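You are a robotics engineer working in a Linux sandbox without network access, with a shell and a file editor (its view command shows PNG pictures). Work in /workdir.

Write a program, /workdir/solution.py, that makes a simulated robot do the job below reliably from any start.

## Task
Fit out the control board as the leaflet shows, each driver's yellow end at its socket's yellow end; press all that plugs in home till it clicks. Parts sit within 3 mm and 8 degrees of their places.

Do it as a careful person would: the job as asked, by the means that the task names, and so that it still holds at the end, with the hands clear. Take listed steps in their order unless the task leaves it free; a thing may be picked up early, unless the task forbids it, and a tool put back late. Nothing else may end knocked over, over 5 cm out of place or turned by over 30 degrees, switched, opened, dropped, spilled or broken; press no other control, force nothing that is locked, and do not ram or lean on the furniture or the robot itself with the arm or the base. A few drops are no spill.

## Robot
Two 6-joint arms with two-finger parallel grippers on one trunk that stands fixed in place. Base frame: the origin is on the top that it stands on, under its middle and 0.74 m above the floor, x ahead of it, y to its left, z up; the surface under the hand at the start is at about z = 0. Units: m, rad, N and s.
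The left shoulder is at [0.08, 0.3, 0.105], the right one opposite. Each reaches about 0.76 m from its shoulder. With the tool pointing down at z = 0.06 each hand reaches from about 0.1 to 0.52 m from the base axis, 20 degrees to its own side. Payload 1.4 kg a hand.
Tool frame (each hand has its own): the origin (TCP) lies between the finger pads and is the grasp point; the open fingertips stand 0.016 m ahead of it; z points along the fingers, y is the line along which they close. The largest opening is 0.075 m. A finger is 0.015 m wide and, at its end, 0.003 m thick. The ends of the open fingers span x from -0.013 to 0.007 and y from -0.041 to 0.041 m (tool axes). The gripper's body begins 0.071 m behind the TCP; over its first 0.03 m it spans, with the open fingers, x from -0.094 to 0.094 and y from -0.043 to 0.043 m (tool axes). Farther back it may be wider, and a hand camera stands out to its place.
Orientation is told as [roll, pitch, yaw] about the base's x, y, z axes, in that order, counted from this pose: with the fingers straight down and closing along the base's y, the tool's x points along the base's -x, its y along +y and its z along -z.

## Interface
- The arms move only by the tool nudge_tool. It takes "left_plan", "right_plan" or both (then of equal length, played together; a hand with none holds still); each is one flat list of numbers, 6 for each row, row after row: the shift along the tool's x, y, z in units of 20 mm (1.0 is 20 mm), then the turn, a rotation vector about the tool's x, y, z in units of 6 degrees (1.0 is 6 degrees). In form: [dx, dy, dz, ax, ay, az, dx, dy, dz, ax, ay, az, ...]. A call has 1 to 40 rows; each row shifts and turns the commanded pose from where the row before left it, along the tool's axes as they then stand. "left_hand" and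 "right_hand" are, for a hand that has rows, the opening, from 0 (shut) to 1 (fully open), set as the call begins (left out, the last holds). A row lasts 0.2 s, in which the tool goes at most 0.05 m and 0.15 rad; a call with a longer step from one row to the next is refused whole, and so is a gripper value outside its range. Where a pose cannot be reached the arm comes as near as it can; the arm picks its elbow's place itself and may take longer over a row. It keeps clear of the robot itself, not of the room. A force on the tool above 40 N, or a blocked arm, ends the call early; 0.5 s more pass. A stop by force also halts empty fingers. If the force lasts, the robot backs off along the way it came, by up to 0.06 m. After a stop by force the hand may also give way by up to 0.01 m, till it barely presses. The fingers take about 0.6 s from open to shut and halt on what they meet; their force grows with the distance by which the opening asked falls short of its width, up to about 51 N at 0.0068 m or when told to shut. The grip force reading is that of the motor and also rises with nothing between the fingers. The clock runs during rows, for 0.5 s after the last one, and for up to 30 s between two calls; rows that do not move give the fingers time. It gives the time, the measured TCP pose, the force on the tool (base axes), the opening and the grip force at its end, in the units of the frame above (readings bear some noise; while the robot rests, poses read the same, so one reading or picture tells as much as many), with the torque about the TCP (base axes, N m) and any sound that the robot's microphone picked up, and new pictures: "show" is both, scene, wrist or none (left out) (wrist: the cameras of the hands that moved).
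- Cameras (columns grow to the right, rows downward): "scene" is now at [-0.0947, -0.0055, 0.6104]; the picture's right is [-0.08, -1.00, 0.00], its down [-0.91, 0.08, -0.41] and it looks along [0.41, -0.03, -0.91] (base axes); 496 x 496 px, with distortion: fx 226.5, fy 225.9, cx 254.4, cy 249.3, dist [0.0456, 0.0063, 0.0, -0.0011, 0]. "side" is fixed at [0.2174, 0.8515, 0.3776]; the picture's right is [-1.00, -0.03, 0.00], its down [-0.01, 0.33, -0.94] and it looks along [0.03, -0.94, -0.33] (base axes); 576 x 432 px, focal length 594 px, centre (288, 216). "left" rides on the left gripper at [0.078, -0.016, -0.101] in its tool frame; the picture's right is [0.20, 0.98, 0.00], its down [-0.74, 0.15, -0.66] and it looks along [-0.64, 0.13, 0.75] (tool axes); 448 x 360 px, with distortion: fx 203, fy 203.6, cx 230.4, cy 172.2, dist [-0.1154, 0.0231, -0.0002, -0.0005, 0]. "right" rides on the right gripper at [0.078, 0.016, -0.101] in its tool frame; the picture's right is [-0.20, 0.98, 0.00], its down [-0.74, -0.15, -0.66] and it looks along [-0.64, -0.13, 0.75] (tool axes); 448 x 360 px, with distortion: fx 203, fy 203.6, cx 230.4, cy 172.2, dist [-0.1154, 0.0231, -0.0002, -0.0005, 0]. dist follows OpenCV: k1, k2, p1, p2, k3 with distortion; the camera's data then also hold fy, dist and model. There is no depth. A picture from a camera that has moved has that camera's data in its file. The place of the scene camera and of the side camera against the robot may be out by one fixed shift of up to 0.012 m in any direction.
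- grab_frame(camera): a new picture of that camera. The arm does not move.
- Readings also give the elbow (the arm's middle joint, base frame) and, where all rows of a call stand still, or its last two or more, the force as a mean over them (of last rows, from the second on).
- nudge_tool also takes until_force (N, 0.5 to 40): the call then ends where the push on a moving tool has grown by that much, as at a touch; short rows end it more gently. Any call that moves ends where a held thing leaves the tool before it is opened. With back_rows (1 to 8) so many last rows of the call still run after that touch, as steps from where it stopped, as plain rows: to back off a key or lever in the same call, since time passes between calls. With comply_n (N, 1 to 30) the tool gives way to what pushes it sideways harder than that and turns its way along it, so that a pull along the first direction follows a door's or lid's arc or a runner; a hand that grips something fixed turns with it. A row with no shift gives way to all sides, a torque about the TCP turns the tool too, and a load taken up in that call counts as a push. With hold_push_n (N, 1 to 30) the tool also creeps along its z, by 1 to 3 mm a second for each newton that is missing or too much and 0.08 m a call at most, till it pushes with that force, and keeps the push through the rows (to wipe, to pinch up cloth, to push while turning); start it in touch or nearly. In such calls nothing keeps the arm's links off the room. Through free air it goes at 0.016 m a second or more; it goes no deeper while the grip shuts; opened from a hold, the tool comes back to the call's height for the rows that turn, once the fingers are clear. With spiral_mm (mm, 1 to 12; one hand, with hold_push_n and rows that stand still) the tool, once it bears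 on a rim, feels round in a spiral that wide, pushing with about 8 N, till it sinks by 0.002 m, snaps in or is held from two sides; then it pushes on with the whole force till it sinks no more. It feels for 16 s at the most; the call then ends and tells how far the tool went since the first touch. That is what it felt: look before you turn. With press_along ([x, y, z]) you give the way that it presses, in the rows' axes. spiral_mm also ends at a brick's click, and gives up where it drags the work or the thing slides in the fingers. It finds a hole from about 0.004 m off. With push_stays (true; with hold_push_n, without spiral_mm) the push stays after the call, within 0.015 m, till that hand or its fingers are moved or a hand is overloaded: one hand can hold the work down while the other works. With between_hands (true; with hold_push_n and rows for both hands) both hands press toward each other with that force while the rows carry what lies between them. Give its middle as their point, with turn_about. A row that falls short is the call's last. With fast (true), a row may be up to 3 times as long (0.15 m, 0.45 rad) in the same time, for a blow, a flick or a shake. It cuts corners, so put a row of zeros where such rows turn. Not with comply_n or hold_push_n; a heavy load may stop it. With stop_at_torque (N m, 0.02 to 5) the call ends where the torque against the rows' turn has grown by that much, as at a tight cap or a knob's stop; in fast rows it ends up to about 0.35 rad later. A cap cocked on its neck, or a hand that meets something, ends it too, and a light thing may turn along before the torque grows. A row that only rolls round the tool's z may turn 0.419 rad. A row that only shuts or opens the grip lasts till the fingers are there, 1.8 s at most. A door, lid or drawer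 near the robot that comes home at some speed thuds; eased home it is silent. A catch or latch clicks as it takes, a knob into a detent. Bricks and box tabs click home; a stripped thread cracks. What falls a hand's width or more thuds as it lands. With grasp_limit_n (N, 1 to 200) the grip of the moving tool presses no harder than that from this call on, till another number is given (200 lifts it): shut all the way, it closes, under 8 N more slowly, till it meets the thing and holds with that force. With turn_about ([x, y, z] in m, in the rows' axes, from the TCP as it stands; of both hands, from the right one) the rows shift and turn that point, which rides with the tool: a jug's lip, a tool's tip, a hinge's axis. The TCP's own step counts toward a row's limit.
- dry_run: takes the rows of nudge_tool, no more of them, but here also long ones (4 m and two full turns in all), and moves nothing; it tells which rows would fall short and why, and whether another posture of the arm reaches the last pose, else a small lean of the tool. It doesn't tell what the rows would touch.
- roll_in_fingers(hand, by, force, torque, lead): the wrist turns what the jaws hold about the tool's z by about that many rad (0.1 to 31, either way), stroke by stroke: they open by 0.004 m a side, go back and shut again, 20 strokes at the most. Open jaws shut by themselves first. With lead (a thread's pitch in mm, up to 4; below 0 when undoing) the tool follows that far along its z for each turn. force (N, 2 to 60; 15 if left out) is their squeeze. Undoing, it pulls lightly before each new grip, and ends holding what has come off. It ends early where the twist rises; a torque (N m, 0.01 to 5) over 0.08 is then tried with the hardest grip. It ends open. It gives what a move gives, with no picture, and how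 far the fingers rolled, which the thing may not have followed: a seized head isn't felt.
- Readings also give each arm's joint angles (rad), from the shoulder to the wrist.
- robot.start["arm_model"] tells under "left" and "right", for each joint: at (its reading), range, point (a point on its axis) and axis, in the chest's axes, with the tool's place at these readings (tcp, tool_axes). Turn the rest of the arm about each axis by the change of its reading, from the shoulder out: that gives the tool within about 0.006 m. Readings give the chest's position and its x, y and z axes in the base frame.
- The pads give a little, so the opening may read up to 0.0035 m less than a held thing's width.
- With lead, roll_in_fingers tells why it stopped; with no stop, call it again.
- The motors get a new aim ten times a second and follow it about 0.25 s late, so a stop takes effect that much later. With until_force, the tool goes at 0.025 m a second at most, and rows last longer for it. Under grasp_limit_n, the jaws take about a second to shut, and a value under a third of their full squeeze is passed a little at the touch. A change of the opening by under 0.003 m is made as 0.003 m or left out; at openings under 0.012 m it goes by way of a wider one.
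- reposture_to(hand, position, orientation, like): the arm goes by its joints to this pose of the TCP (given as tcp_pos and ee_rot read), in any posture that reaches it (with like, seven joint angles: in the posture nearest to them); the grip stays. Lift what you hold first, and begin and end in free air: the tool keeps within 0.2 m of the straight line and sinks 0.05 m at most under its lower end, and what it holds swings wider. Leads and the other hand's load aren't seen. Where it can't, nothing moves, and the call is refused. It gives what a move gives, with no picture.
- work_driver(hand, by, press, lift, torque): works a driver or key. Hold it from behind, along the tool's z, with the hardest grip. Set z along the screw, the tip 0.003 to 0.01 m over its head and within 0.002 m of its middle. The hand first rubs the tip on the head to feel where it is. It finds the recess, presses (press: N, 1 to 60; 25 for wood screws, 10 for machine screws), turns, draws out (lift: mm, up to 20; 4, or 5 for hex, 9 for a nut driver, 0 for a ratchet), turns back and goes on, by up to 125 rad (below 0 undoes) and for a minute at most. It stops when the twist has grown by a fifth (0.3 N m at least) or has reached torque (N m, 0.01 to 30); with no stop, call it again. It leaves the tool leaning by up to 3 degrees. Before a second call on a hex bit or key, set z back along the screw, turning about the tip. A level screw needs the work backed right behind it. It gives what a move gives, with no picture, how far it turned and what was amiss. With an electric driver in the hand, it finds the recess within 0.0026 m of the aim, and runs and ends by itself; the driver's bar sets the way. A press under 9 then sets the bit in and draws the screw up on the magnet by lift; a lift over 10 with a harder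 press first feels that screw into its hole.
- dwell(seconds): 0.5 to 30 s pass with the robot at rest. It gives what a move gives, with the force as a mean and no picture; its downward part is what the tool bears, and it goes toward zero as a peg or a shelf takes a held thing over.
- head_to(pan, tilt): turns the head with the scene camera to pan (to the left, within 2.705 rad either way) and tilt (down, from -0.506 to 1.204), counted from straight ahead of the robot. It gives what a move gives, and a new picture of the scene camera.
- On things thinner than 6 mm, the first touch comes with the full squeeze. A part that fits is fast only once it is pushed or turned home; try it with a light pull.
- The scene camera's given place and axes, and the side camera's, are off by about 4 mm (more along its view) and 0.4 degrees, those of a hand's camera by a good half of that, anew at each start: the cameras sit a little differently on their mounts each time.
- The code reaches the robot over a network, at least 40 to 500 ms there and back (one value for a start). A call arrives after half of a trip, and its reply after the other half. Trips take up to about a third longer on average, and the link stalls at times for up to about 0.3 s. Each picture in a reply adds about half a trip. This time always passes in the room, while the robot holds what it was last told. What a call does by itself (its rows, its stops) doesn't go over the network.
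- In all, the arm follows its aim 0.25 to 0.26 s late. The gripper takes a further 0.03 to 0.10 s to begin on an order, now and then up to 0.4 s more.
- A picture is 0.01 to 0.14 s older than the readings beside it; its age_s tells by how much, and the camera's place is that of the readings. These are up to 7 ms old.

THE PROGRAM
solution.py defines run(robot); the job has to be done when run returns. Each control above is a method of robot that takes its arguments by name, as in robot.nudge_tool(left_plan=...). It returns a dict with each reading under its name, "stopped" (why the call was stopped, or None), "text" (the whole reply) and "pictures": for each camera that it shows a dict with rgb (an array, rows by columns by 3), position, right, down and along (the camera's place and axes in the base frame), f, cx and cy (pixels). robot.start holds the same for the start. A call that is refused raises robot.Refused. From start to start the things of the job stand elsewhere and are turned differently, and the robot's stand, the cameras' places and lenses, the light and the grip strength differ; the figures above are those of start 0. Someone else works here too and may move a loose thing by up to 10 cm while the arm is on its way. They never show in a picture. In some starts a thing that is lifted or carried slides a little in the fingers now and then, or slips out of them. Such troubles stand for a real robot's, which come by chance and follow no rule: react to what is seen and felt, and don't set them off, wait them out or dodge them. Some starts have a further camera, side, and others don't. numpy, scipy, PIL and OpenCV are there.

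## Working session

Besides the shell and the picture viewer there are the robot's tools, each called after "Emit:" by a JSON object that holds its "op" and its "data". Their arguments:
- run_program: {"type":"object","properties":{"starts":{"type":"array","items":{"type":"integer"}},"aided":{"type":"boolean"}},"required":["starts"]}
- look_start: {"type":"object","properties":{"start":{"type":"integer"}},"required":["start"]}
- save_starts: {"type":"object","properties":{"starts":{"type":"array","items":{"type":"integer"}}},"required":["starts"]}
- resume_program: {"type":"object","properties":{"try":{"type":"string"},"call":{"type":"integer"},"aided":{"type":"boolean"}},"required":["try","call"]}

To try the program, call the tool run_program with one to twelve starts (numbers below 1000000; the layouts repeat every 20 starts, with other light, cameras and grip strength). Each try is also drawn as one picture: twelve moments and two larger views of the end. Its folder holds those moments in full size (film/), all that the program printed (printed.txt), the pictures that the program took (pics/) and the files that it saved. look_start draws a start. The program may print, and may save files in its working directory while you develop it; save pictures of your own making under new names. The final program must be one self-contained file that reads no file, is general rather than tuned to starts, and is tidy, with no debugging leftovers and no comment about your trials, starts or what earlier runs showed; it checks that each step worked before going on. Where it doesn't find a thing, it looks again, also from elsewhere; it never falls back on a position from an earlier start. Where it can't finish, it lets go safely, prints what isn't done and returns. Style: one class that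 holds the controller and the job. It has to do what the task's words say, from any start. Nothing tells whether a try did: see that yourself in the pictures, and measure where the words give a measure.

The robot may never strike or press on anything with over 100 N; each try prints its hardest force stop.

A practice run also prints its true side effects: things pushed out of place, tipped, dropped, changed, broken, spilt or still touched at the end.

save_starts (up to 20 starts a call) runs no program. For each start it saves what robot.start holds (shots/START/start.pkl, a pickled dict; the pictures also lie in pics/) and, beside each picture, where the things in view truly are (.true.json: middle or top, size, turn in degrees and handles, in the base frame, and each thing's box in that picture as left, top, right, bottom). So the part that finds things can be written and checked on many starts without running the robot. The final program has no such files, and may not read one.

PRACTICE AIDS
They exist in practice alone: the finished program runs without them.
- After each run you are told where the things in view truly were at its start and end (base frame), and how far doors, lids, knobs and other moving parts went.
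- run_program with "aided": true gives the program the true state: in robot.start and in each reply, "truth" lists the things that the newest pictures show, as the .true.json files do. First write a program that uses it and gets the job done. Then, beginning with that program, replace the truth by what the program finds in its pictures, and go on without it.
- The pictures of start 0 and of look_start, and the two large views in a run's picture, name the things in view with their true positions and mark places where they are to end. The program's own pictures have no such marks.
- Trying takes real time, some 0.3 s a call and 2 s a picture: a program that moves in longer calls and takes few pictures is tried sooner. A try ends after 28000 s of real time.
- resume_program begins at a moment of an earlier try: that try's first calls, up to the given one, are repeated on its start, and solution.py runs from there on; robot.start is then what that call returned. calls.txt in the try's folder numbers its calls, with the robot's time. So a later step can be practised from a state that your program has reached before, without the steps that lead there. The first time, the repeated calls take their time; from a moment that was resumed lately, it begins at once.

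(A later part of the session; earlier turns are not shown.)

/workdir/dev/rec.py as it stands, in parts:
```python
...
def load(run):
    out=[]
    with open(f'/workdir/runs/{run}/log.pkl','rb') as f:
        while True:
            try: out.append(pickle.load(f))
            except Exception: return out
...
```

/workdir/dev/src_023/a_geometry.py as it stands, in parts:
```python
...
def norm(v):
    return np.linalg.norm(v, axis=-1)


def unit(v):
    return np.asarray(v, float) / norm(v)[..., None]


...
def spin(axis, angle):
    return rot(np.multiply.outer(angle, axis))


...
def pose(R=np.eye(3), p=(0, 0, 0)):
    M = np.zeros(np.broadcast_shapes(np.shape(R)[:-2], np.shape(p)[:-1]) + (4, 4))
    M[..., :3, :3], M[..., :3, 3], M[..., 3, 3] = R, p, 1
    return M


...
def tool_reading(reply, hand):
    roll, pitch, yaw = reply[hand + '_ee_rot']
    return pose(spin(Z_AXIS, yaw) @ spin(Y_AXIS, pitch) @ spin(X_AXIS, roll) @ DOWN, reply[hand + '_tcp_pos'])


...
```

View /workdir/v/looks.png

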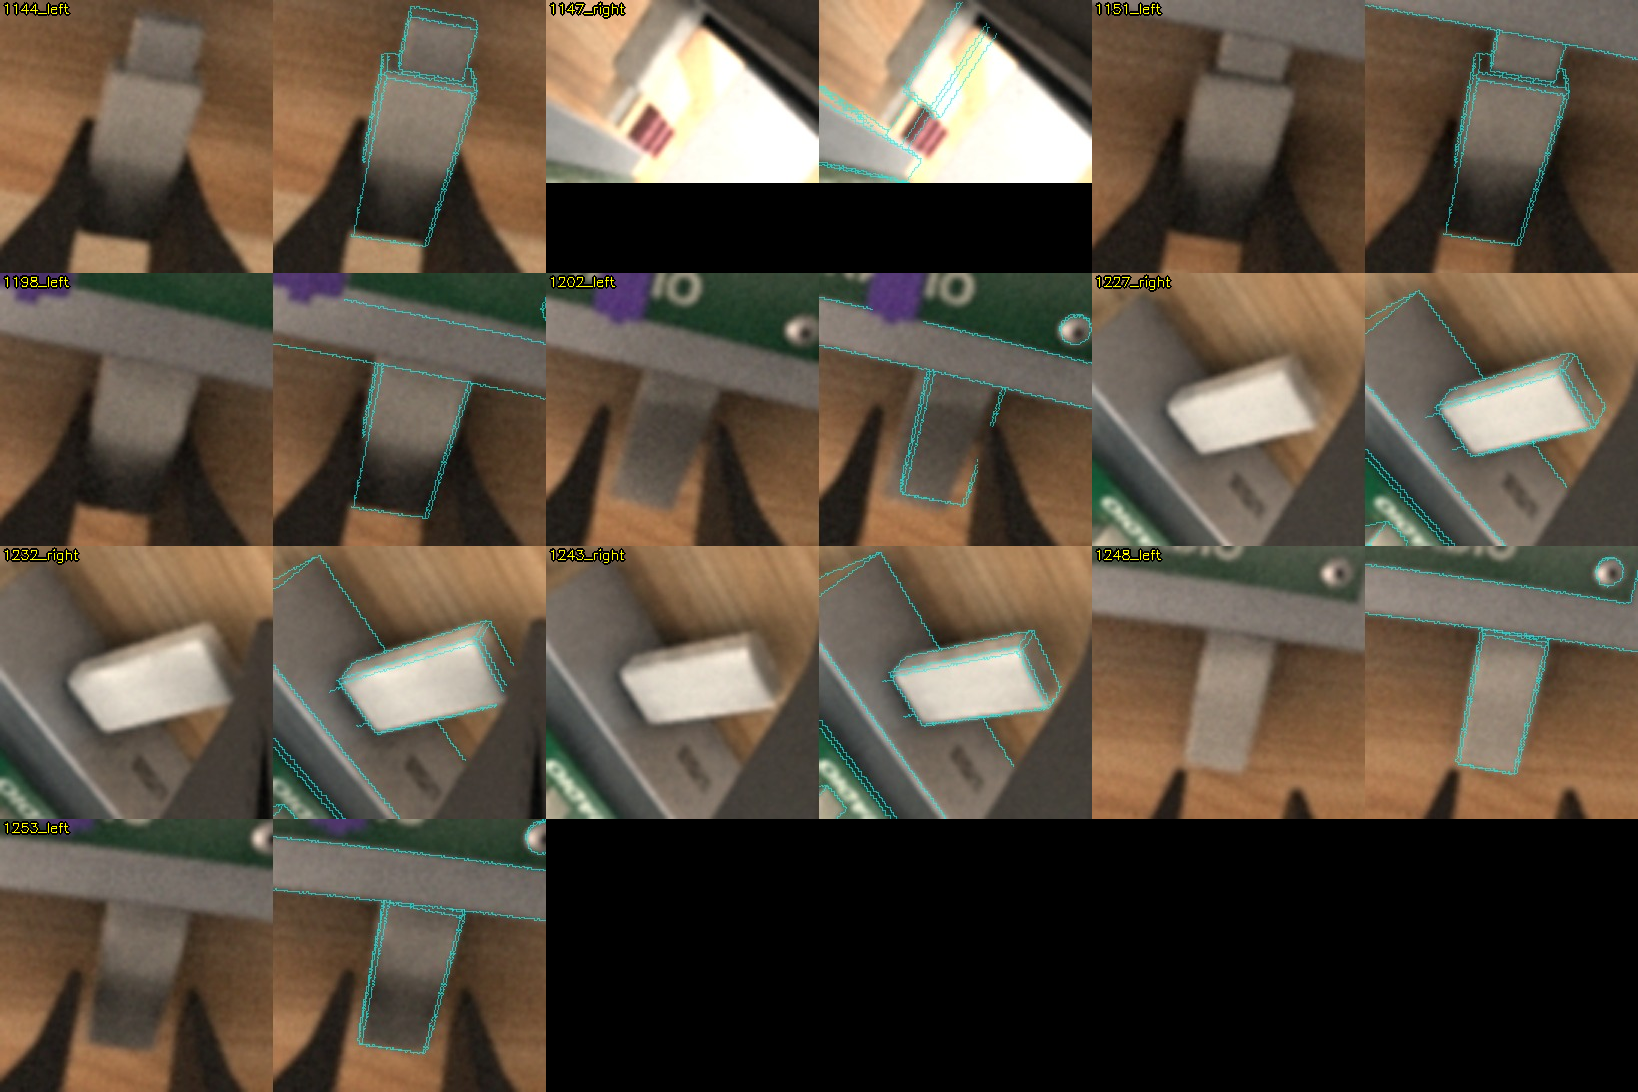

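```bash
cd /workdir/dev; python3 - <<'E'
from rec import *
import re
for run in ('025_start97','025_start91','025_start83'):
    L=load(run); N=[l.split() for l in open(f'../runs/{run}/notes.txt',errors='ignore')]
    a=[int(w[1]) for w in N if w[2:4]==['STEP','memory']][0]
    print(run,a,[(k,L[k][2].get('heard')) for k in range(a,len(L)) if L[k][2].get('heard')])
L=load('025_start97')
print(L[1186][2]['text']); print(L[1186][2].keys())
E
awk '/STEP memory/{f=1} /STEP fan/{f=0} f' ../runs/025_start91/notes.txt | grep -av "large\|settle\|grasp " | cut -c1-200 | sed -n '5,70p'
```

```text
025_start97 1047 []
025_start91 1015 [(1134, 'snap')]
025_start83 979 [(1364, 'snap')]
time_s: 1967.5
left_tcp_pos: [0.2011, -0.1036, 0.0259]
left_ee_rot: [-0.007, 0.024, -3.105]
left_contact_force: [-10.0, -0.6, 0.9]
left_wrist_torque: [-0.04, 0.02, 0.02]
left_gripper_width: 0.0172
left_gripper_force: 52.5
left_joint angles: [1.346, 0.611, 0.0, 1.426, 1.107, 1.595, -1.759]
left_elbow: [0.0979, 0.133, 0.3211]
right_tcp_pos: [0.4007, -0.1054, 0.0528]
right_ee_rot: [0.641, -0.567, 0.222]
right_contact_force: [9.3, 1.9, -3.0]
right_wrist_torque: [0.08, -0.15, -0.04]
right_gripper_width: 0.0
right_gripper_force: 40.1
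right_joint angles: [0.267, 0.208, 0.0, 2.07, 0.271, 0.955, 0.045]
right_elbow: [0.1319, -0.2801, 0.3628]
left joints allow a turn about the tool's z of: [0.175, -1.571]
right joints allow a turn about the tool's z of: [2.094, -1.92]
chest position: [0.0001, 0.0002, 0.1051]
chest axes: [[1.0, 0.0, 0.0], [0.0, 1.0, 0.0], [0.0, 0.0, 1.0]]
head pan, tilt: [-0.127, 0.974]
stops so far: 1, the hardest at 40 N
dict_keys(['stopped', 'text', 'time_s', 'left_tcp_pos', 'left_ee_rot', 'left_contact_force', 'left_wrist_torque', 'left_gripper_width', 'left_gripper_force', 'left_joint angles', 'left_elbow', 'right_tcp_pos', 'right_ee_rot', 'right_contact_force', 'right_wrist_torque', 'right_gripper_width', 'right_gripper_force', 'right_joint angles', 'right_elbow', "left joints allow a turn about the tool's z of", "right joints allow a turn about the tool's z of", 'chest position', 'chest axes', 'head pan, tilt', 'stops so far', 'pictures'])
1728 1029 part stick None right near True area 1700 colour 1.16 values [2.78] miss [  0.43   0.13   0.63   6.05 -15.73  -8.95] odds -4.67
1732 1032 shut right 17.0 18.0 55.2 [-0.23 -0.04 -0.32]
1734 1034 part stick right right near True area 1863 colour 0.84 values [3.09] miss [  0.09   0.37   0.72  -2.54  -0.37 -17.81] odds -2.03
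1734 1034 PLAN memory stick 10.18 ['right', 'left'] [0.28 8.9 ]
1747 1036 part stick right right near True area 1851 colour -0.29 values [2.6] miss [ -0.59  -0.33   3.52 -46.43  -7.58 -16.93] odds -2.19
1752 1038 part stick right left near True area 1485 colour 0.52 values [3.64] miss [  1.73  -0.62   0.34   7.82 -19.51 -23.04] odds -2.77
1759 1041 part stick right left near True area 744 colour -0.17 values [3.51] miss [ -0.    -0.4   -0.54   6.06 -22.08  11.25] odds -2.09
1764 1046 part stick right left near True area 851 colour -0.4 values [3.] miss [ 0.11 -0.38 -0.02  2.14 23.68 -4.06] odds -2.11
1766 1047 part stick right left near True area 853 colour -0.16 values [3.36] miss [-0.05 -0.35  0.03  1.91 21.73  2.56] odds -2.15
1772 1052 shut left 17.0 18.0 55.2 [ 0.62 -1.11 -0.28]
1776 1055 part stick left left wide True area 887 colour -0.52 values [1.96 1.95 1.96] miss [ -1.03   0.25   3.25 316.4  129.58  61.86] odds 2.28
1777 1056 part stick left right near True area 1293 colour 0.25 values [3.28] miss [ -0.23  -1.71   1.42 230.61 -47.26 -33.03] odds -0.14
1782 1057 PLAN memory stick 2.64 ['left'] [2.64]
1788 1059 part stick left left near True area 587 colour -0.46 values [3.01] miss [  -0.29   -0.29    0.55 -231.24  -64.2   -51.34] odds -0.18
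1794 1061 part stick left right near True area 1139 colour 0.48 values [2.43] miss [   0.91   -0.14   -0.47  -25.1   -13.91 -104.02] odds -1.63
1799 1065 part stick left left near True area 789 colour 0.01 values [3.66] miss [ -0.11  -0.51  -0.12 -53.66 -43.04 -35.72] odds -2.18
1799 1065 hold right 0.37 [0.08 0.1  0.03]
1815 1075 press right 4 [-0.28 -5.62 -0.19] [-0.3  -1.44  0.59 -1.63  2.09 -2.85]  
1819 1079 FEEL lag 13.7 up -1.0
1821 1080 LEAN [-2.5  0.   0. ] [ 0.  0. -4.] at [-1.05 -2.2  -2.  ] [-0.08  1.23 -0.1 ] [0.64 0.   3.59] 
1822 1081 LEAN [-2.5   1.23  0.  ] [ 0.  0. -4.] at [-1.04 -2.02 -2.03] [-0.1   1.25 -0.1 ] [-0.17 -1.    2.6 ] 
1824 1082 LEAN [-2.5   4.66  0.  ] [ 0.  0. -4.] at [-1.24 -1.92 -4.06] [-0.16  1.27 -0.13] [-0.06  0.6   3.5 ] 
1825 1083 LEAN [-2.5   8.08  0.  ] [ 0.  0. -4.] at [-1.27 -1.6  -4.38] [-0.18  1.28 -0.14] [ 0.25 -3.4   4.7 ] 
1826 1084 LEAN [-2.5  11.51  0.  ] [ 0.  0. -4.] at [-1.22 -1.51 -4.72] [-0.2   1.27 -0.14] [-0.16 -5.2   4.71] 
1828 1085 LEAN [-2.5  14.93  0.  ] [ 0.  0. -4.] at [-1.38 -1.38 -4.85] [-0.23  1.28 -0.12] [-0.56 -7.09  5.51] 
1829 1086 LEAN [-1.38  5.47  0.  ] [ 1.  0. -4.] at [-0.83 -1.61 -4.58] [-0.25  1.31 -0.1 ] [-2.05 -0.39  4.13] 
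1831 1087 LEAN [-0.83  3.47  0.  ] [ 1.5  0.  -4. ] at [-0.48 -1.88 -4.71] [-0.23  1.28 -0.09] [ 1.02 -1.6   1.89] 
1832 1088 LEAN [-0.48  5.47  0.  ] [ 2.  0. -4.] at [-0.38 -1.87 -4.61] [-0.22  1.3  -0.08] [-0.36 -2.4   3.61] 
1833 1089 LEAN [-0.38  3.47  0.  ] [ 2.5  0.  -4. ] at [ 0.26 -1.81 -4.14] [-0.2   1.29 -0.06] [-4.56 -0.48  3.35] 
1835 1090 LEAN [ 0.26 -1.81 -0.  ] [ 1.  0. -6.] at [-0.26 -2.84 -6.38] [-0.21  0.22  0.07] [0.63 0.9  2.59] 
1837 1091 FELT True [  0.52  -1.63   7.82 -15.28  22.15   6.49]
1839 1092 press left 8 0 [-0.83 -3.72  1.06 -9.17 -2.48 -4.63]  [-0.2 -5.8  0.3]
1841 1093 press left 12 0 [ -0.57  -5.34   1.7  -14.19  -2.82  -6.  ]  [-2.1 -7.9 -0.3]
1843 1094 press left 15 0 [ -0.36  -6.54   2.02 -18.57  -6.38 -12.11]  [ -1.2 -12.   -0.9]
1845 1095 press left 18 0 [ -0.12  -8.54   2.49 -21.98 -10.89 -14.65]  [ -0.3 -15.3  -0.1]
1847 1096 STOPPED stopped in row 5 (left hand): the arm was blocked; the commanded pose is now the measured one
1847 1096 press left 21 0 [ -0.56  -4.31   0.16   2.23  -9.22 -12.9 ]  [ 0.4 -0.5 -0.2]
1849 1097 press left 8 [0.24 8.84 0.06] [ -0.41  -2.78   1.03 -13.71   3.04   0.05]  [ 0.2 -1.2 -0.5]
1851 1098 press left 12 [-1.24 10.54 -0.34] [ -1.69  -5.6    1.84 -20.52   4.49   0.58]  [ 0.1 -1.4  0.3]
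1853 1099 press left 15 [-2.55 12.78  0.21] [ -2.25  -8.02   2.25 -27.44   5.22  -1.34]  [ 0.  -2.2  0.4]
1855 1100 press left 18 [-1.88 13.4   0.19] [ -3.25 -10.98   2.82 -39.07   8.69   2.08]  [ 0.9 -3.4 -0.5]
1857 1101 STOPPED stopped in row 5 (left hand): the arm was blocked; the commanded pose is now the measured one
1857 1101 press left 21 [-0.83 13.31 -0.5 ] [ -6.07 -10.98   0.93 -30.3   29.91  19.07]  [ 0.2  0.  -0.2]
1858 1102 part stick left left near True area 759 colour -0.43 values [3.52] miss [ -0.11  -0.15   0.1  -59.07 -34.81 -12.65] odds -1.52
1858 1102 SEAT [ -4.19  -1.77  -5.6  -48.99   9.89  27.78] -5.3
1862 1105 part stick board left near True area 693 colour 1.2 values [3.61] miss [ -0.3   -0.46  -0.58 -14.97  -5.76  12.76] odds -1.75
1862 1105 END memory stick False True [ -4.53  -1.64  -5.52 -54.12  11.48  25.99]
1871 1108 hold right 0.35 [0.09 0.1  0.03]
1876 1112 SETBACK the control board has been moved
1883 1115 hold right 0.36 [0.09 0.1  0.03]
1896 1124 press right 4 [ 1.26 -5.93 -0.22] [ 1.31 -1.7  -0.95 -9.52  1.39 -3.79]  
1902 1127 part stick board left near False area 673 colour -0.03 values [2.68] miss [ -0.03   1.57   0.22 -22.51  60.89  52.18] odds -1.22
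1906 1131 blocked left [  6.14  -7.21   9.46 -26.93 -22.66 -14.45]
1907 1132 part stick board left near False area 757 colour -0.13 values [2.68] miss [ -0.18   1.     0.49 -45.7   73.56  36.71] odds -1.84
1911 1135 blocked left [  5.67 -11.31  12.7  -48.3  -35.14 -28.03]
1914 1136 press left 8 0 [-2.4  -0.3  -0.23 -3.4   7.47 -1.8 ]  [ 0.5 -6.7  0.1]
1915 1137 press left 12 0 [-2.08 -1.3  -0.42 -5.2   7.71 -0.55]  [ 0.5 -9.7 -0.8]
1917 1138 press left 15 0 [-1.66 -1.7  -0.32 -5.6   4.76 -0.58]  [  0.2 -11.2  -0.4]
1918 1139 press left 18 0 [-1.05 -1.9   0.38 -5.87  2.81 -0.6 ]  [  2.7 -16.4   0.2]
1920 1140 press left 21 0 [ 0.41 -2.6   0.78 -6.67 -3.1   1.34]  [  0.9 -18.6  -1.2]
1924 1143 END memory stick True True [ -4.52  -1.64  -5.52 -54.15  11.49  25.99]
```

```bash
cd /workdir/dev; awk '/STEP memory/{f=1} /STEP fan/{f=0} f' ../runs/025_start92/notes.txt | grep -av "large\|settle\|grasp \|part stick" | cut -c1-200 | head -70; cat > t83.py <<'E'
from rec import *
from l_job import *
import glob
rows=[]
for run in sorted(glob.glob('/workdir/runs/025*')):
    L=load(run.split('/')[-1]); C={}
    for k,(n,kw,r) in enumerate(L):
        if k==0: C={h:tool_reading(r,h) for h in HANDS}
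        if n!='nudge_tool': continue
        for h in HANDS:
            for row in np.reshape(kw.get(h+'_plan',[]),(-1,6)):
                C[h]=C[h]@pose(spin(unit(row[3:]+1e-12),norm(row[3:])*np.radians(6)),row[:3]*.02)
        d={h:norm((C[h]-tool_reading(L[k-1][2] if r['stopped'] else r,h))[:3,3]) for h in HANDS}
        if r['stopped'] and 'blocked' in r['stopped'] or max(d.values())>.085 and 'left_plan' in kw and 'right_plan' in kw: print(run[-2:],k,{h:round(v,3) for h,v in d.items()},(r['stopped'] or '')[:70])
        if r['stopped'] or 'short' in r['text']: C={h:tool_reading(r,h) for h in HANDS}
E
python3 t83.py | head -70
```

```text
1594 1043 STEP memory stick
1594 1043 PLAN memory stick 6.02 ['right', 'left', 'right'] [0.36 0.22 3.41]
1620 1062 shut right 16.9 18.0 52.0 [-0.58  0.33 -1.27]
1622 1064 PLAN memory stick 5.98 ['right', 'left', 'right'] [0.28 0.22 3.39]
1654 1085 blocked left [  0.2   -4.25  11.51 -19.61 -25.04  -3.8 ]
1654 1085 SETBACK the left hand is held off the stick
1655 1087 PLAN memory stick 7.42 ['right', 'left', 'right'] [0.28 0.6  3.35]
1688 1110 shut left 8.1 9.0 52.0 [ 0.43  0.65 -0.21]
1697 1115 PLAN memory stick 6.31 ['left', 'right'] [0.2  3.69]
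1719 1132 shut right 16.7 18.0 51.4 [ 0.02  0.4  -0.96]
1729 1137 PLAN memory stick 6.66 ['right', 'left', 'right'] [0.64 0.6  3.4 ]
1744 1144 SETBACK the left hand has no room to take the stick
1744 1145 PLAN memory stick 4.5 ['right'] [4.5]
1766 1152 hold left 0.47 [0.09 0.09 0.03]
1782 1162 press left 4 [-6.79  1.94  0.55] [-1.75 -0.59  0.6  -2.48  2.78 -0.3 ]  
1782 1162 SETBACK the stick sits askew in the fingers
1786 1166 PLAN memory stick 8.42 ['right'] [8.42]
1811 1178 hold left 0.45 [0.09 0.09 0.03]
1827 1189 press left 4 [-5.59  0.71  0.27] [-2.66 -0.61 -0.59 -1.23  3.11 -3.15]  
1827 1189 SETBACK the stick sits askew in the fingers
1861 1203 idea [220.58 -19.04   9.26] 2 stick ivory 2639 697 [ 0.03 -1.    0.  ]
1861 1203 PLAN memory stick 3.92 ['right'] [3.92]
1891 1221 shut right 16.9 18.0 52.4 [0.86 0.9  0.66]
1893 1223 PLAN memory stick 3.46 ['right'] [3.46]
1912 1231 hold left 0.47 [0.09 0.09 0.04]
1933 1244 press left 4 [-5.26  0.37  0.76] [-1.81  0.66 -0.67  0.42 -0.28  2.04]  
1933 1244 SETBACK the stick sits askew in the fingers
1937 1248 PLAN memory stick 7.19 ['right'] [7.19]
1959 1260 hold left 0.46 [0.09 0.09 0.04]
1960 1261 SETBACK the left hand finds no clear way
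1962 1263 PLAN memory stick 8.52 ['right', 'left'] [0.64 5.75]
2003 1286 shut left 21.8 18.0 52.1 [ 0.38  0.42 -0.02]
2006 1288 SETBACK the left hand has missed the stick
2006 1289 PLAN memory stick 9.64 ['right', 'left', 'right'] [0.64 0.65 4.67]
2043 1309 shut left 7.9 9.0 51.2 [-0.5   0.15  0.23]
2055 1314 PLAN memory stick 9.51 ['left', 'right', 'left'] [0.25 1.08 6.17]
2090 1336 shut right 7.9 9.0 51.8 [-0.04 -0.62  0.4 ]
2099 1341 PLAN memory stick 7.15 ['right', 'left', 'right'] [0.28 0.64 4.09]
2131 1363 shut left 16.9 18.0 52.1 [ 0.31 -0.47  0.24]
2140 1368 PLAN memory stick 5.68 ['left', 'right'] [0.24 4.34]
2174 1390 shut right 16.7 18.0 51.8 [-0.38 -1.29 -0.12]
2183 1395 PLAN memory stick 4.23 ['right'] [4.23]
2203 1405 hold left 0.44 [0.09 0.09 0.04]
2219 1416 press left 4 [-7.14  1.82  0.93] [-1.96 -0.76 -0.12  3.38  2.96 -1.23]  
2219 1416 SETBACK the stick sits askew in the fingers
2260 1433 idea [204.3   48.54  14.75] 2 stick ivory 2370 512 [0.45 0.89 0.01]
2260 1433 PLAN memory stick 6.74 ['left', 'right'] [2.29 2.84]
2288 1451 shut left 0.0 18.0 39.4 [ 1.68  0.31 -0.18]
2290 1453 SETBACK the left hand has missed the stick
2298 1458 idea [206.65  42.74   8.15] 2 stick ivory 2215 551 [ 0.01 -1.    0.  ]
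2298 1458 PLAN memory stick 5.1 ['left', 'right'] [0.77 3.34]
2328 1476 shut left 16.9 18.0 51.9 [-0.15 -0.06  1.28]
2330 1478 PLAN memory stick 8.74 ['left', 'right', 'left'] [0.28 0.26 6.14]
2373 1500 shut right 7.9 9.0 51.6 [ 0.31 -1.43 -0.01]
2382 1505 PLAN memory stick 5.86 ['right', 'left', 'right'] [0.26 0.64 2.81]
2415 1527 shut left 16.9 18.0 51.8 [-0.44 -0.35 -0.38]
2423 1532 PLAN memory stick 4.41 ['left', 'right'] [0.24 2.82]
2456 1553 SETBACK the right hand is held off the stick
2458 1556 PLAN memory stick 7.17 ['left', 'right'] [0.24 5.93]
2487 1573 blocked right [  2.39  -0.11  10.11  18.32 -15.8    3.98]
2487 1573 SETBACK the right hand is held off the stick
2489 1576 PLAN memory stick 9.49 ['left', 'right', 'left'] [0.24 1.08 6.15]
2526 1598 SETBACK the right hand is held off the stick
2555 1611 idea [211.48 -83.13  19.01] 2 stick ivory 2737 408 [-0. -1. -0.]
2555 1611 PLAN memory stick 4.8 ['left', 'right'] [0.95 2.85]
2591 1630 shut left 16.7 18.0 51.6 [ 1.26 -0.   -0.33]
2593 1632 PLAN memory stick 8.43 ['left', 'right', 'left'] [0.68 0.28 5.45]
2630 1654 shut right 7.9 9.0 52.3 [-0.71 -0.1  -0.59]
2638 1659 PLAN memory stick 5.51 ['right', 'left', 'right'] [0.28 0.24 2.85]
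2669 1679 shut left 16.9 18.0 52.5 [-0.01  0.1   0.1 ]
83 1044 {'left': np.float64(0.066), 'right': np.float64(0.086)} 
83 1045 {'left': np.float64(0.082), 'right': np.float64(0.102)} 
83 1046 {'left': np.float64(0.098), 'right': np.float64(0.119)} 
83 1050 {'left': np.float64(0.066), 'right': np.float64(0.092)} 
83 1051 {'left': np.float64(0.082), 'right': np.float64(0.108)} 
83 1052 {'left': np.float64(0.098), 'right': np.float64(0.126)} stopped in row 5 (right hand): the arm was blocked; the commanded pose
91 1095 {'left': np.float64(0.099), 'right': np.float64(0.048)} 
91 1096 {'left': np.float64(0.116), 'right': np.float64(0.057)} stopped in row 5 (left hand): the arm was blocked; the commanded pose 
91 1101 {'left': np.float64(0.11), 'right': np.float64(0.0)} stopped in row 5 (left hand): the arm was blocked; the commanded pose 
97 1188 {'left': np.float64(0.089), 'right': np.float64(0.081)} 
97 1189 {'left': np.float64(0.103), 'right': np.float64(0.097)} 
97 1194 {'left': np.float64(0.097), 'right': np.float64(0.08)} 
97 1195 {'left': np.float64(0.111), 'right': np.float64(0.096)} 
97 1238 {'left': np.float64(0.069), 'right': np.float64(0.087)} 
97 1239 {'left': np.float64(0.088), 'right': np.float64(0.098)} 
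97 1240 {'left': np.float64(0.107), 'right': np.float64(0.109)} 
97 1241 {'left': np.float64(0.127), 'right': np.float64(0.12)} stopped in row 4 (left hand): the arm was blocked (hand on something o
97 1362 {'left': np.float64(0.1), 'right': np.float64(0.048)} stopped in row 4 (left hand): the arm was blocked (hand on something o
```

```bash
cd /workdir; wc -l src/*; cat src/k_plug.py
```

```text
      0 src/__pycache__
    204 src/a_geometry.py
    108 src/b_shapes.py
    180 src/c_models.py
    420 src/d_vision.py
    237 src/e_filter.py
    198 src/f_motion.py
    113 src/g_survey.py
    228 src/h_parts.py
    175 src/i_grasps.py
    229 src/j_handle.py
    264 src/k_plug.py
     98 src/l_job.py
   2454 total
from j_handle import *

SEARCH_GRID = np.stack(np.meshgrid(*[np.arange(-16, 17) * 0.00025] * 2), -1)
PLAY = dict(driver=1.1, fuse=1.1, relay=1, radio=0.7, stick=0.7, bridge=0.8)
IN_MOUTH, HOME, MOST_STRAIN, SKEWED = 0.003, 0.002, 0.15, 0.12
FEELING, LEVEL_FORCES, BRIDGE_FORCES = np.array([0, 0, -4.0]), [8, 12, 15, 18, 21], [8, 13]


class Job(Job):
    # ------------------------------------------------------------ pressing

    def press(self, hand, point, way, travel, forces):
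        """Moves the tool along a way and presses there ever harder, till it clicks or gives way. The push stays."""
        clicks, touch = self.clicks, self.joints(hand, shifted(self.tool(hand), way * travel))[0]
        path, bend = self.leg(hand, self.q[hand], touch, 0.004), strain(hand, touch, point, way)
        for force in forces:
            aim = touch + force * bend
            if joint_room(aim) < 0.01 or norm((tool_at(hand, aim) - tool_at(hand, touch))[:3, 3]) > MOST_STRAIN:
                self.log('STRAINED', force, joint_room(aim))
                break
            stopped = self.exert(hand, np.r_[path, self.leg(hand, path[-1], aim, 0.008, 0.04)[1:], [aim] * 2], force)
            gone, path = gap(self.tool(hand), self.links(hand, touch)[-1], point), aim[None]
            self.log('press', hand, force, np.array(self.reply.get(hand + '_mean force', 0)), gone * 1e3, self.reply.get('heard', ''),
                     np.array(self.reply[OTHER[hand] + '_contact_force']) if self.backer else '')
            if stopped or self.clicks > clicks or norm(gone[:3]) > 0.012:
                break
        return Record(hand=hand, touch=touch, bend=bend)

    def fingertips(self, hand, points, along, push, depth, walls, extra=0, other=None):
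        """The best pose, in the board's frame, for shut fingers to push on one of these points; it must be free at a depth."""
        R, way = facing(along) @ spin(Z_AXIS, self.rng.uniform(-np.pi, np.pi, len(points))), unit(push)
        tips = TIP + np.clip((way @ R)[:, :1] * 0.03, -0.004, 0.004) * X_AXIS
        M = pose(R, points - (R @ tips[..., None])[..., 0])
        q, reach = self.joints(hand, np.array([shifted(M, depth * way), shifted(M, -0.03 * way)]))
        aim = strain(hand, q[0], points, push)
        cost = 2 * norm(aim) + pinch_cost(reach.min(0), 0.25) + extra
        order = [k for k in np.argsort(cost) if reach[:, k].min() > 0.05 and joint_room(q[0, k] + aim[k]) > 0.03]
        other = joined([walls_of(*shape) for shape in self.arm_shapes(OTHER[hand], other)])
        for first in range(0, len(order), 60):
            some = np.array(order[first:first + 60])
            room = np.minimum(self.room(hand, q[:, some], walls, 0), self.room(hand, q[:, some], other, 0) - 0.022).min(0)
            if room.max() > 0.002:
                k = some[np.argmin(np.where(room > 0.002, cost[some] + pinch_cost(room, 0.008), np.inf))]
                return Record(cost=cost[k], hand=hand, q=q[0, k], M=inv(self.board.X) @ M[k], point=carry(inv(M[k]), points[k]))
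        return Record(cost=np.inf)

    def press_with_tips(self, tips, part, way, forces):
        """Brings shut fingers to where they are to press, looking on the way, and presses."""
        self.fingers(tips.hand, 0)
        self.approach(tips.hand, shifted(self.board.X @ tips.M, -0.008 * way), -0.017 * way)
        for off in (0.008, 0.004):
            self.look(tips.hand, part)
            self.settle(tips.hand, shifted(self.board.X @ tips.M, -off * way), 0.001)
        return self.press(tips.hand, carry(self.tool(tips.hand), tips.point), way, 0.005, forces)

    def backing(self, hand, seat, q, count=4000):
        """How a hand can back the control board against a level push into a seat, with the other arm at a posture."""
        aside = self.rng.uniform(-0.06, 0.025, count)
        spots = np.c_[seat[0, 3] + aside, np.full(count, -seat[1, 3]), self.rng.uniform(0.014, 0.026, count)]
        other = Record(q={OTHER[hand]: q}, opening={OTHER[hand]: 0.02})
        return self.fingertips(hand, carry(self.board.X, spots), 0.35 * self.rng.normal(size=(count, 3)) - Z_AXIS,
                               12 * (self.board.X @ seat)[:3, 2], -0.009, self.walls(None), 20 * abs(aside), other)

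    def back_board(self, hand, part, seat, q):
        tips = self.backing(hand, seat, q)
        self.log('hold', hand, tips.cost, tips.M[:3, 3] if np.isfinite(tips.cost) else '')
        if not np.isfinite(tips.cost):
            raise Setback(f'the {hand} hand cannot back the control board')
        self.backer = self.press_with_tips(tips, part, (self.board.X @ seat)[:3, 2], [BACKING])

    # ------------------------------------------------------------ plugging a part in

    def tool_for(self, part, seat, lift, aside=(0, 0)):
        """The tool's pose that puts its part over the seat."""
        return self.board.X @ seat @ pose(p=[*aside, lift]) @ inv(part.X)

    def on_seat(self, part, seat):
        """A part's pose in the frame of its seat."""
        return inv(self.board.X @ seat) @ self.where(part)

    def rise(self, part, seat):
        """How far a part's highest side still stands off its seat."""
        return carry(self.on_seat(part, seat), part.shape.verts * [1, 1, 0])[:, 2].max()

    def sunk(self, part, seat, depth=IN_MOUTH, aside=0.005):
        """Whether a part's plug is at least so deep in the socket."""
        off = gap(self.on_seat(part, seat), np.eye(4), np.zeros(3))
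        return self.rise(part, seat) < part.shape.plug - depth and norm(off[:3] * [1, 1, 0.2]) < aside and norm(off[3:]) < 60 * aside

    def bear(self, part, seat, risen):
        """Takes in that a part stood on the rim of its socket before it rose by so much."""
        X, axis = seat @ pose(p=(part.shape.plug + risen) * Z_AXIS), np.r_[seat[:3, 2], 0, 0, 0]
        self.loosen(part, IN_FINGERS / 2)
        self.fuse(part, self.board, Record(X=X, info=np.outer(axis, axis) / 0.0006 ** 2, pull=np.zeros(6)), X[:3, 3])

    def likeliest(self, part, seat, misses):
        """Where to aim beside the seat, when the part did not go in with the tool at these poses in the seat's frame."""
        cov = seat[:3, :2].T @ self.belief(part, self.board, pivot=seat[:3, 3]).cov[:3, :3] @ seat[:3, :2]
        cov += (0.0004 + 0.00015 * len(misses)) ** 2 * np.eye(2)
        chance = np.exp(-(SEARCH_GRID @ np.linalg.inv(cov) * SEARCH_GRID).sum(-1) / 2)
        for M in misses:
            chance *= 1 - 0.9 * np.exp(-(norm(SEARCH_GRID - (M @ part.X)[:2, 3]) / MM / PLAY[part.shape.kind]) ** 4)
        return SEARCH_GRID.reshape(-1, 2)[blur(chance, 2).argmax()]

    def push(self, part, travel, forces):
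        hand, X = part.holder, self.where(part)
        self.press(hand, X[:3, 3], -X[:3, 2], travel, forces)
        self.ease(hand)

    def hover(self, part, seat, lift, aside=(0, 0), within=0.001):
        """Holds a part over its seat, provided that the hand, as it now holds the part, has room to plug it in."""
        hand = part.holder
        q, reach = self.joints(hand, self.tool_for(part, seat, 0, aside))
        if reach < 0 or self.room(hand, q, self.walls(None, [part]), load=False) < -0.0025:
            raise Setback(f'the {part.name} sits askew in the fingers')
        self.settle(hand, self.tool_for(part, seat, part.shape.plug + lift, aside), within, 6)

    def enter(self, part, seat, aside):
        """Sets a held part lightly on its socket, and again if it lands wide of the aim."""
        for _ in range(4):
            self.hover(part, seat, 0.0015, aside, 0.0005)
            self.push(part, np.clip(self.on_seat(part, seat)[2, 3] - part.shape.plug + 0.0025, 0.002, 0.008), [5])
            self.log('PECK', aside * 1e3, gap(self.on_seat(part, seat), np.eye(4), np.zeros(3)) * 1e3)
            wide = norm(self.on_seat(part, seat)[:2, 3] - aside)
            if wide < 0.8 * MM * PLAY[part.shape.kind] or self.sunk(part, seat):
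                break
        if wide > 0.005:
            raise Setback(f'the {part.name} is held off its socket')

    def lean(self, part, seat, aim, skew, force, rows=2):
        """Leads a plug's end toward an aim while it presses with a force; tells where it gets. All is in the seat's frame."""
        hand, mouth = part.holder, self.board.X @ seat
        X = mouth @ pose(spin(Y_AXIS, skew), aim)
        q = self.joints(hand, X @ pose(p=part.shape.plug * Z_AXIS) @ inv(part.X))[0]
        q += strain(hand, q, X[:3, 3], mouth[:3, :3] @ force)
        if self.exert(hand, np.linspace(self.aims.get(hand, self.q[hand]), q, rows + 1)):
            raise Setback(f'the {part.name} is held off its socket')
        tip = carry(self.on_seat(part, seat), -part.shape.plug * Z_AXIS)
        self.log('LEAN', np.array(aim) * 1e3, np.array(force), 'at', tip * 1e3, turn_of(self.on_seat(part, seat)[:3, :3]) * 10,
                 mouth[:3, :3].T @ self.reply[hand + '_contact_force'], self.reply.get('heard', ''))
        return tip

    def stroke(self, part, seat, reach):
        """Strokes one edge of a level plug up and down its wall; tells the aim at which the socket has caught it, or None."""
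        hand, aim = part.holder, np.array([-0.0025, 0, 0])
        self.hover(part, seat @ pose(spin(Y_AXIS, SKEWED), aim), 0.003)
        lag = 0.002 + 3 * strain(hand, self.q[hand], (self.board.X @ seat)[:3, 3], Z_AXIS) ** 2 @ JOINT_STIFFNESS
        self.log('FEEL', 'lag', lag * 1e3, 'up', (self.board.X @ seat)[2, 1])
        first = tip = self.lean(part, seat, aim, SKEWED, FEELING, 5)
        for way in (1, -1, 1):
            aim[1] = tip[1]
            while way * tip[1] < reach or tip[2] < first[2] - 0.0007 and way * tip[1] < reach + 0.002:
                aim[1] += way * lag / 4
                tip = self.lean(part, seat, aim, SKEWED, FEELING, 3)
                if way * (aim - tip)[1] > lag or tip[2] < first[2] - 0.003:
                    return tip * [1, 1, 0] + way * lag / 2 * Y_AXIS
        return None

    def feel_in(self, part, seat, reach):
        """Lets the socket catch one edge of a level plug, draws the rest in sideways and straightens it; tells whether it could."""
        aim = self.stroke(part, seat, reach)
        for k, force in enumerate(() if aim is None else (1, 1.5, 2, 2.5)):
            tip = self.lean(part, seat, aim - 0.002 * (k % 2) * Y_AXIS, SKEWED, FEELING + force * X_AXIS, 3)
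            aim[0] = tip[0]
            if tip[0] > reach:
                break
        if aim is not None:
            self.lean(part, seat, tip * [1, 1, 0], 0, 1.5 * FEELING + X_AXIS, 5)
        self.ease(part.holder)
        self.log('FELT', aim is not None, gap(self.on_seat(part, seat), np.eye(4), np.zeros(3)) * 1e3)
        return aim is not None

    def tug(self, part):
        """Pulls lightly at a held part; tells how far it rose."""
        X = self.where(part)
        self.press(part.holder, X[:3, 3], X[:3, 2], 0.008, [4])
        self.log('PULL', (self.where(part) - X)[:3, 3] @ X[:3, 2] * 1e3)
        return (self.where(part) - X)[:3, 3] @ X[:3, 2]

    def drive_in(self, part, seat, eyes, forces):
        """Pushes a part that has been set on its socket; tells whether the socket has taken it."""
        clicks = self.clicks
        self.push(part, 0, forces)
        if self.clicks > clicks:
            return True
        for eye in eyes:
            self.look(eye, part)
        self.log('SEAT', gap(self.on_seat(part, seat), np.eye(4), np.zeros(3)) * 1e3, self.rise(part, seat) * 1e3)
        if part.shape.kind == 'bridge' and self.sunk(part, seat):
            return True
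        risen = self.tug(part)
        if risen > 0.005:
            self.bear(part, seat, risen)
        self.ease(part.holder)
        return risen < 0.005

    def plug_down(self, part, seat, sure):
        """Tries a part on an upright socket at one likely spot after another; tells whether it went in."""
        hand, eyes, misses = part.holder, [part.holder], []
        for attempt in range(6):
            if attempt == bool(sure) and self.watch(part):
                self.look(OTHER[hand], part)
                eyes.append(OTHER[hand])
            self.enter(part, seat, self.likeliest(part, seat, misses))
            misses.append(inv(self.board.X @ seat) @ self.tool(hand))
            forces = BRIDGE_FORCES if part.shape.kind == 'bridge' else [10, 14, 18, 22] if attempt % 2 == 0 else [14, 18, 22, 26]
            if self.drive_in(part, seat, eyes, forces):
                return True
        return False

    def plug_level(self, part, seat):
        """Feels a part into a socket in the board's side while the other hand backs the board; tells whether it went in."""
        hand, clicks = part.holder, self.clicks
        self.back_board(OTHER[hand], part, seat, self.q[hand])
        for reach in (0.004, 0.006, 0.008):
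            for _ in range(2 * self.feel_in(part, seat, reach)):
                if self.clicks == clicks:
                    self.push(part, 0, LEVEL_FORCES)
            if self.clicks > clicks:
                return True
            self.look(hand, part)
            self.log('SEAT', gap(self.on_seat(part, seat), np.eye(4), np.zeros(3)) * 1e3, self.rise(part, seat) * 1e3)
            if self.sunk(part, seat, part.shape.plug - 2 * HOME):
                return True
        return False

    def plug_in(self, part, seat):
        """Brings a held part to its socket, finds the way in, presses and lets go; tells whether it clicked."""
        hand, level = part.holder, part.shape.kind == 'stick'
        clicks, self.trying = self.clicks, (hand, inv(part.X))
        self.rest(OTHER[hand])
        self.approach(hand, self.tool_for(part, seat, part.shape.plug + 0.004), 0.035 * Z_AXIS)
        self.look(hand, part)
        if level and self.watch(part):
            self.look(OTHER[hand], part)
        self.hover(part, seat, 0.004)
        sure = self.look(hand, part).board and part.shape.kind != 'bridge'
        if not (self.plug_level(part, seat) if level else self.plug_down(part, seat, sure)):
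            raise Setback(f'the {part.name} does not go in')
        self.let_go(part, 'board')
        return self.clicks > clicks

    def press_home(self, part, seat):
        """Presses on the top of a part that stands in its socket; tells the hand that did, and whether it clicked."""
        for hand in HANDS:
            self.rest(hand)
        way, clicks, top = -(self.board.X @ seat)[:3, 2], self.clicks, carry(self.where(part), part.shape.top)
        walls, depth = self.walls(None, [part]), max(self.rise(part, seat), 0) + 0.001
        along, level = way + 0.25 * self.rng.normal(size=(1500, 3)), part.shape.kind == 'stick'
        along -= level * self.rng.uniform(0, 2, (1500, 1)) * Z_AXIS
        forces = LEVEL_FORCES if level else BRIDGE_FORCES if part.shape.kind == 'bridge' else [12, 18, 22, 26]
        options = [self.fingertips(hand, np.tile(top, (1500, 1)), along, forces[-2] * way, depth, walls) for hand in HANDS]
        for tips in options:
            tips.cost += self.backing(OTHER[tips.hand], seat, tips.q).cost if level and np.isfinite(tips.cost) else 0
        tips = min(options, key=lambda tips: tips.cost)
        if not np.isfinite(tips.cost):
            raise Setback(f'no hand can press on the {part.name}')
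        hand = tips.hand
        if level:
            self.back_board(OTHER[hand], part, seat, tips.q)
        self.press_with_tips(tips, part, way, forces)
        self.ease(hand)
        self.settle(hand, shifted(self.tool(hand), -0.025 * way), tries=1)
        return hand, self.clicks > clickswc: src/__pycache__: Is a directory
```

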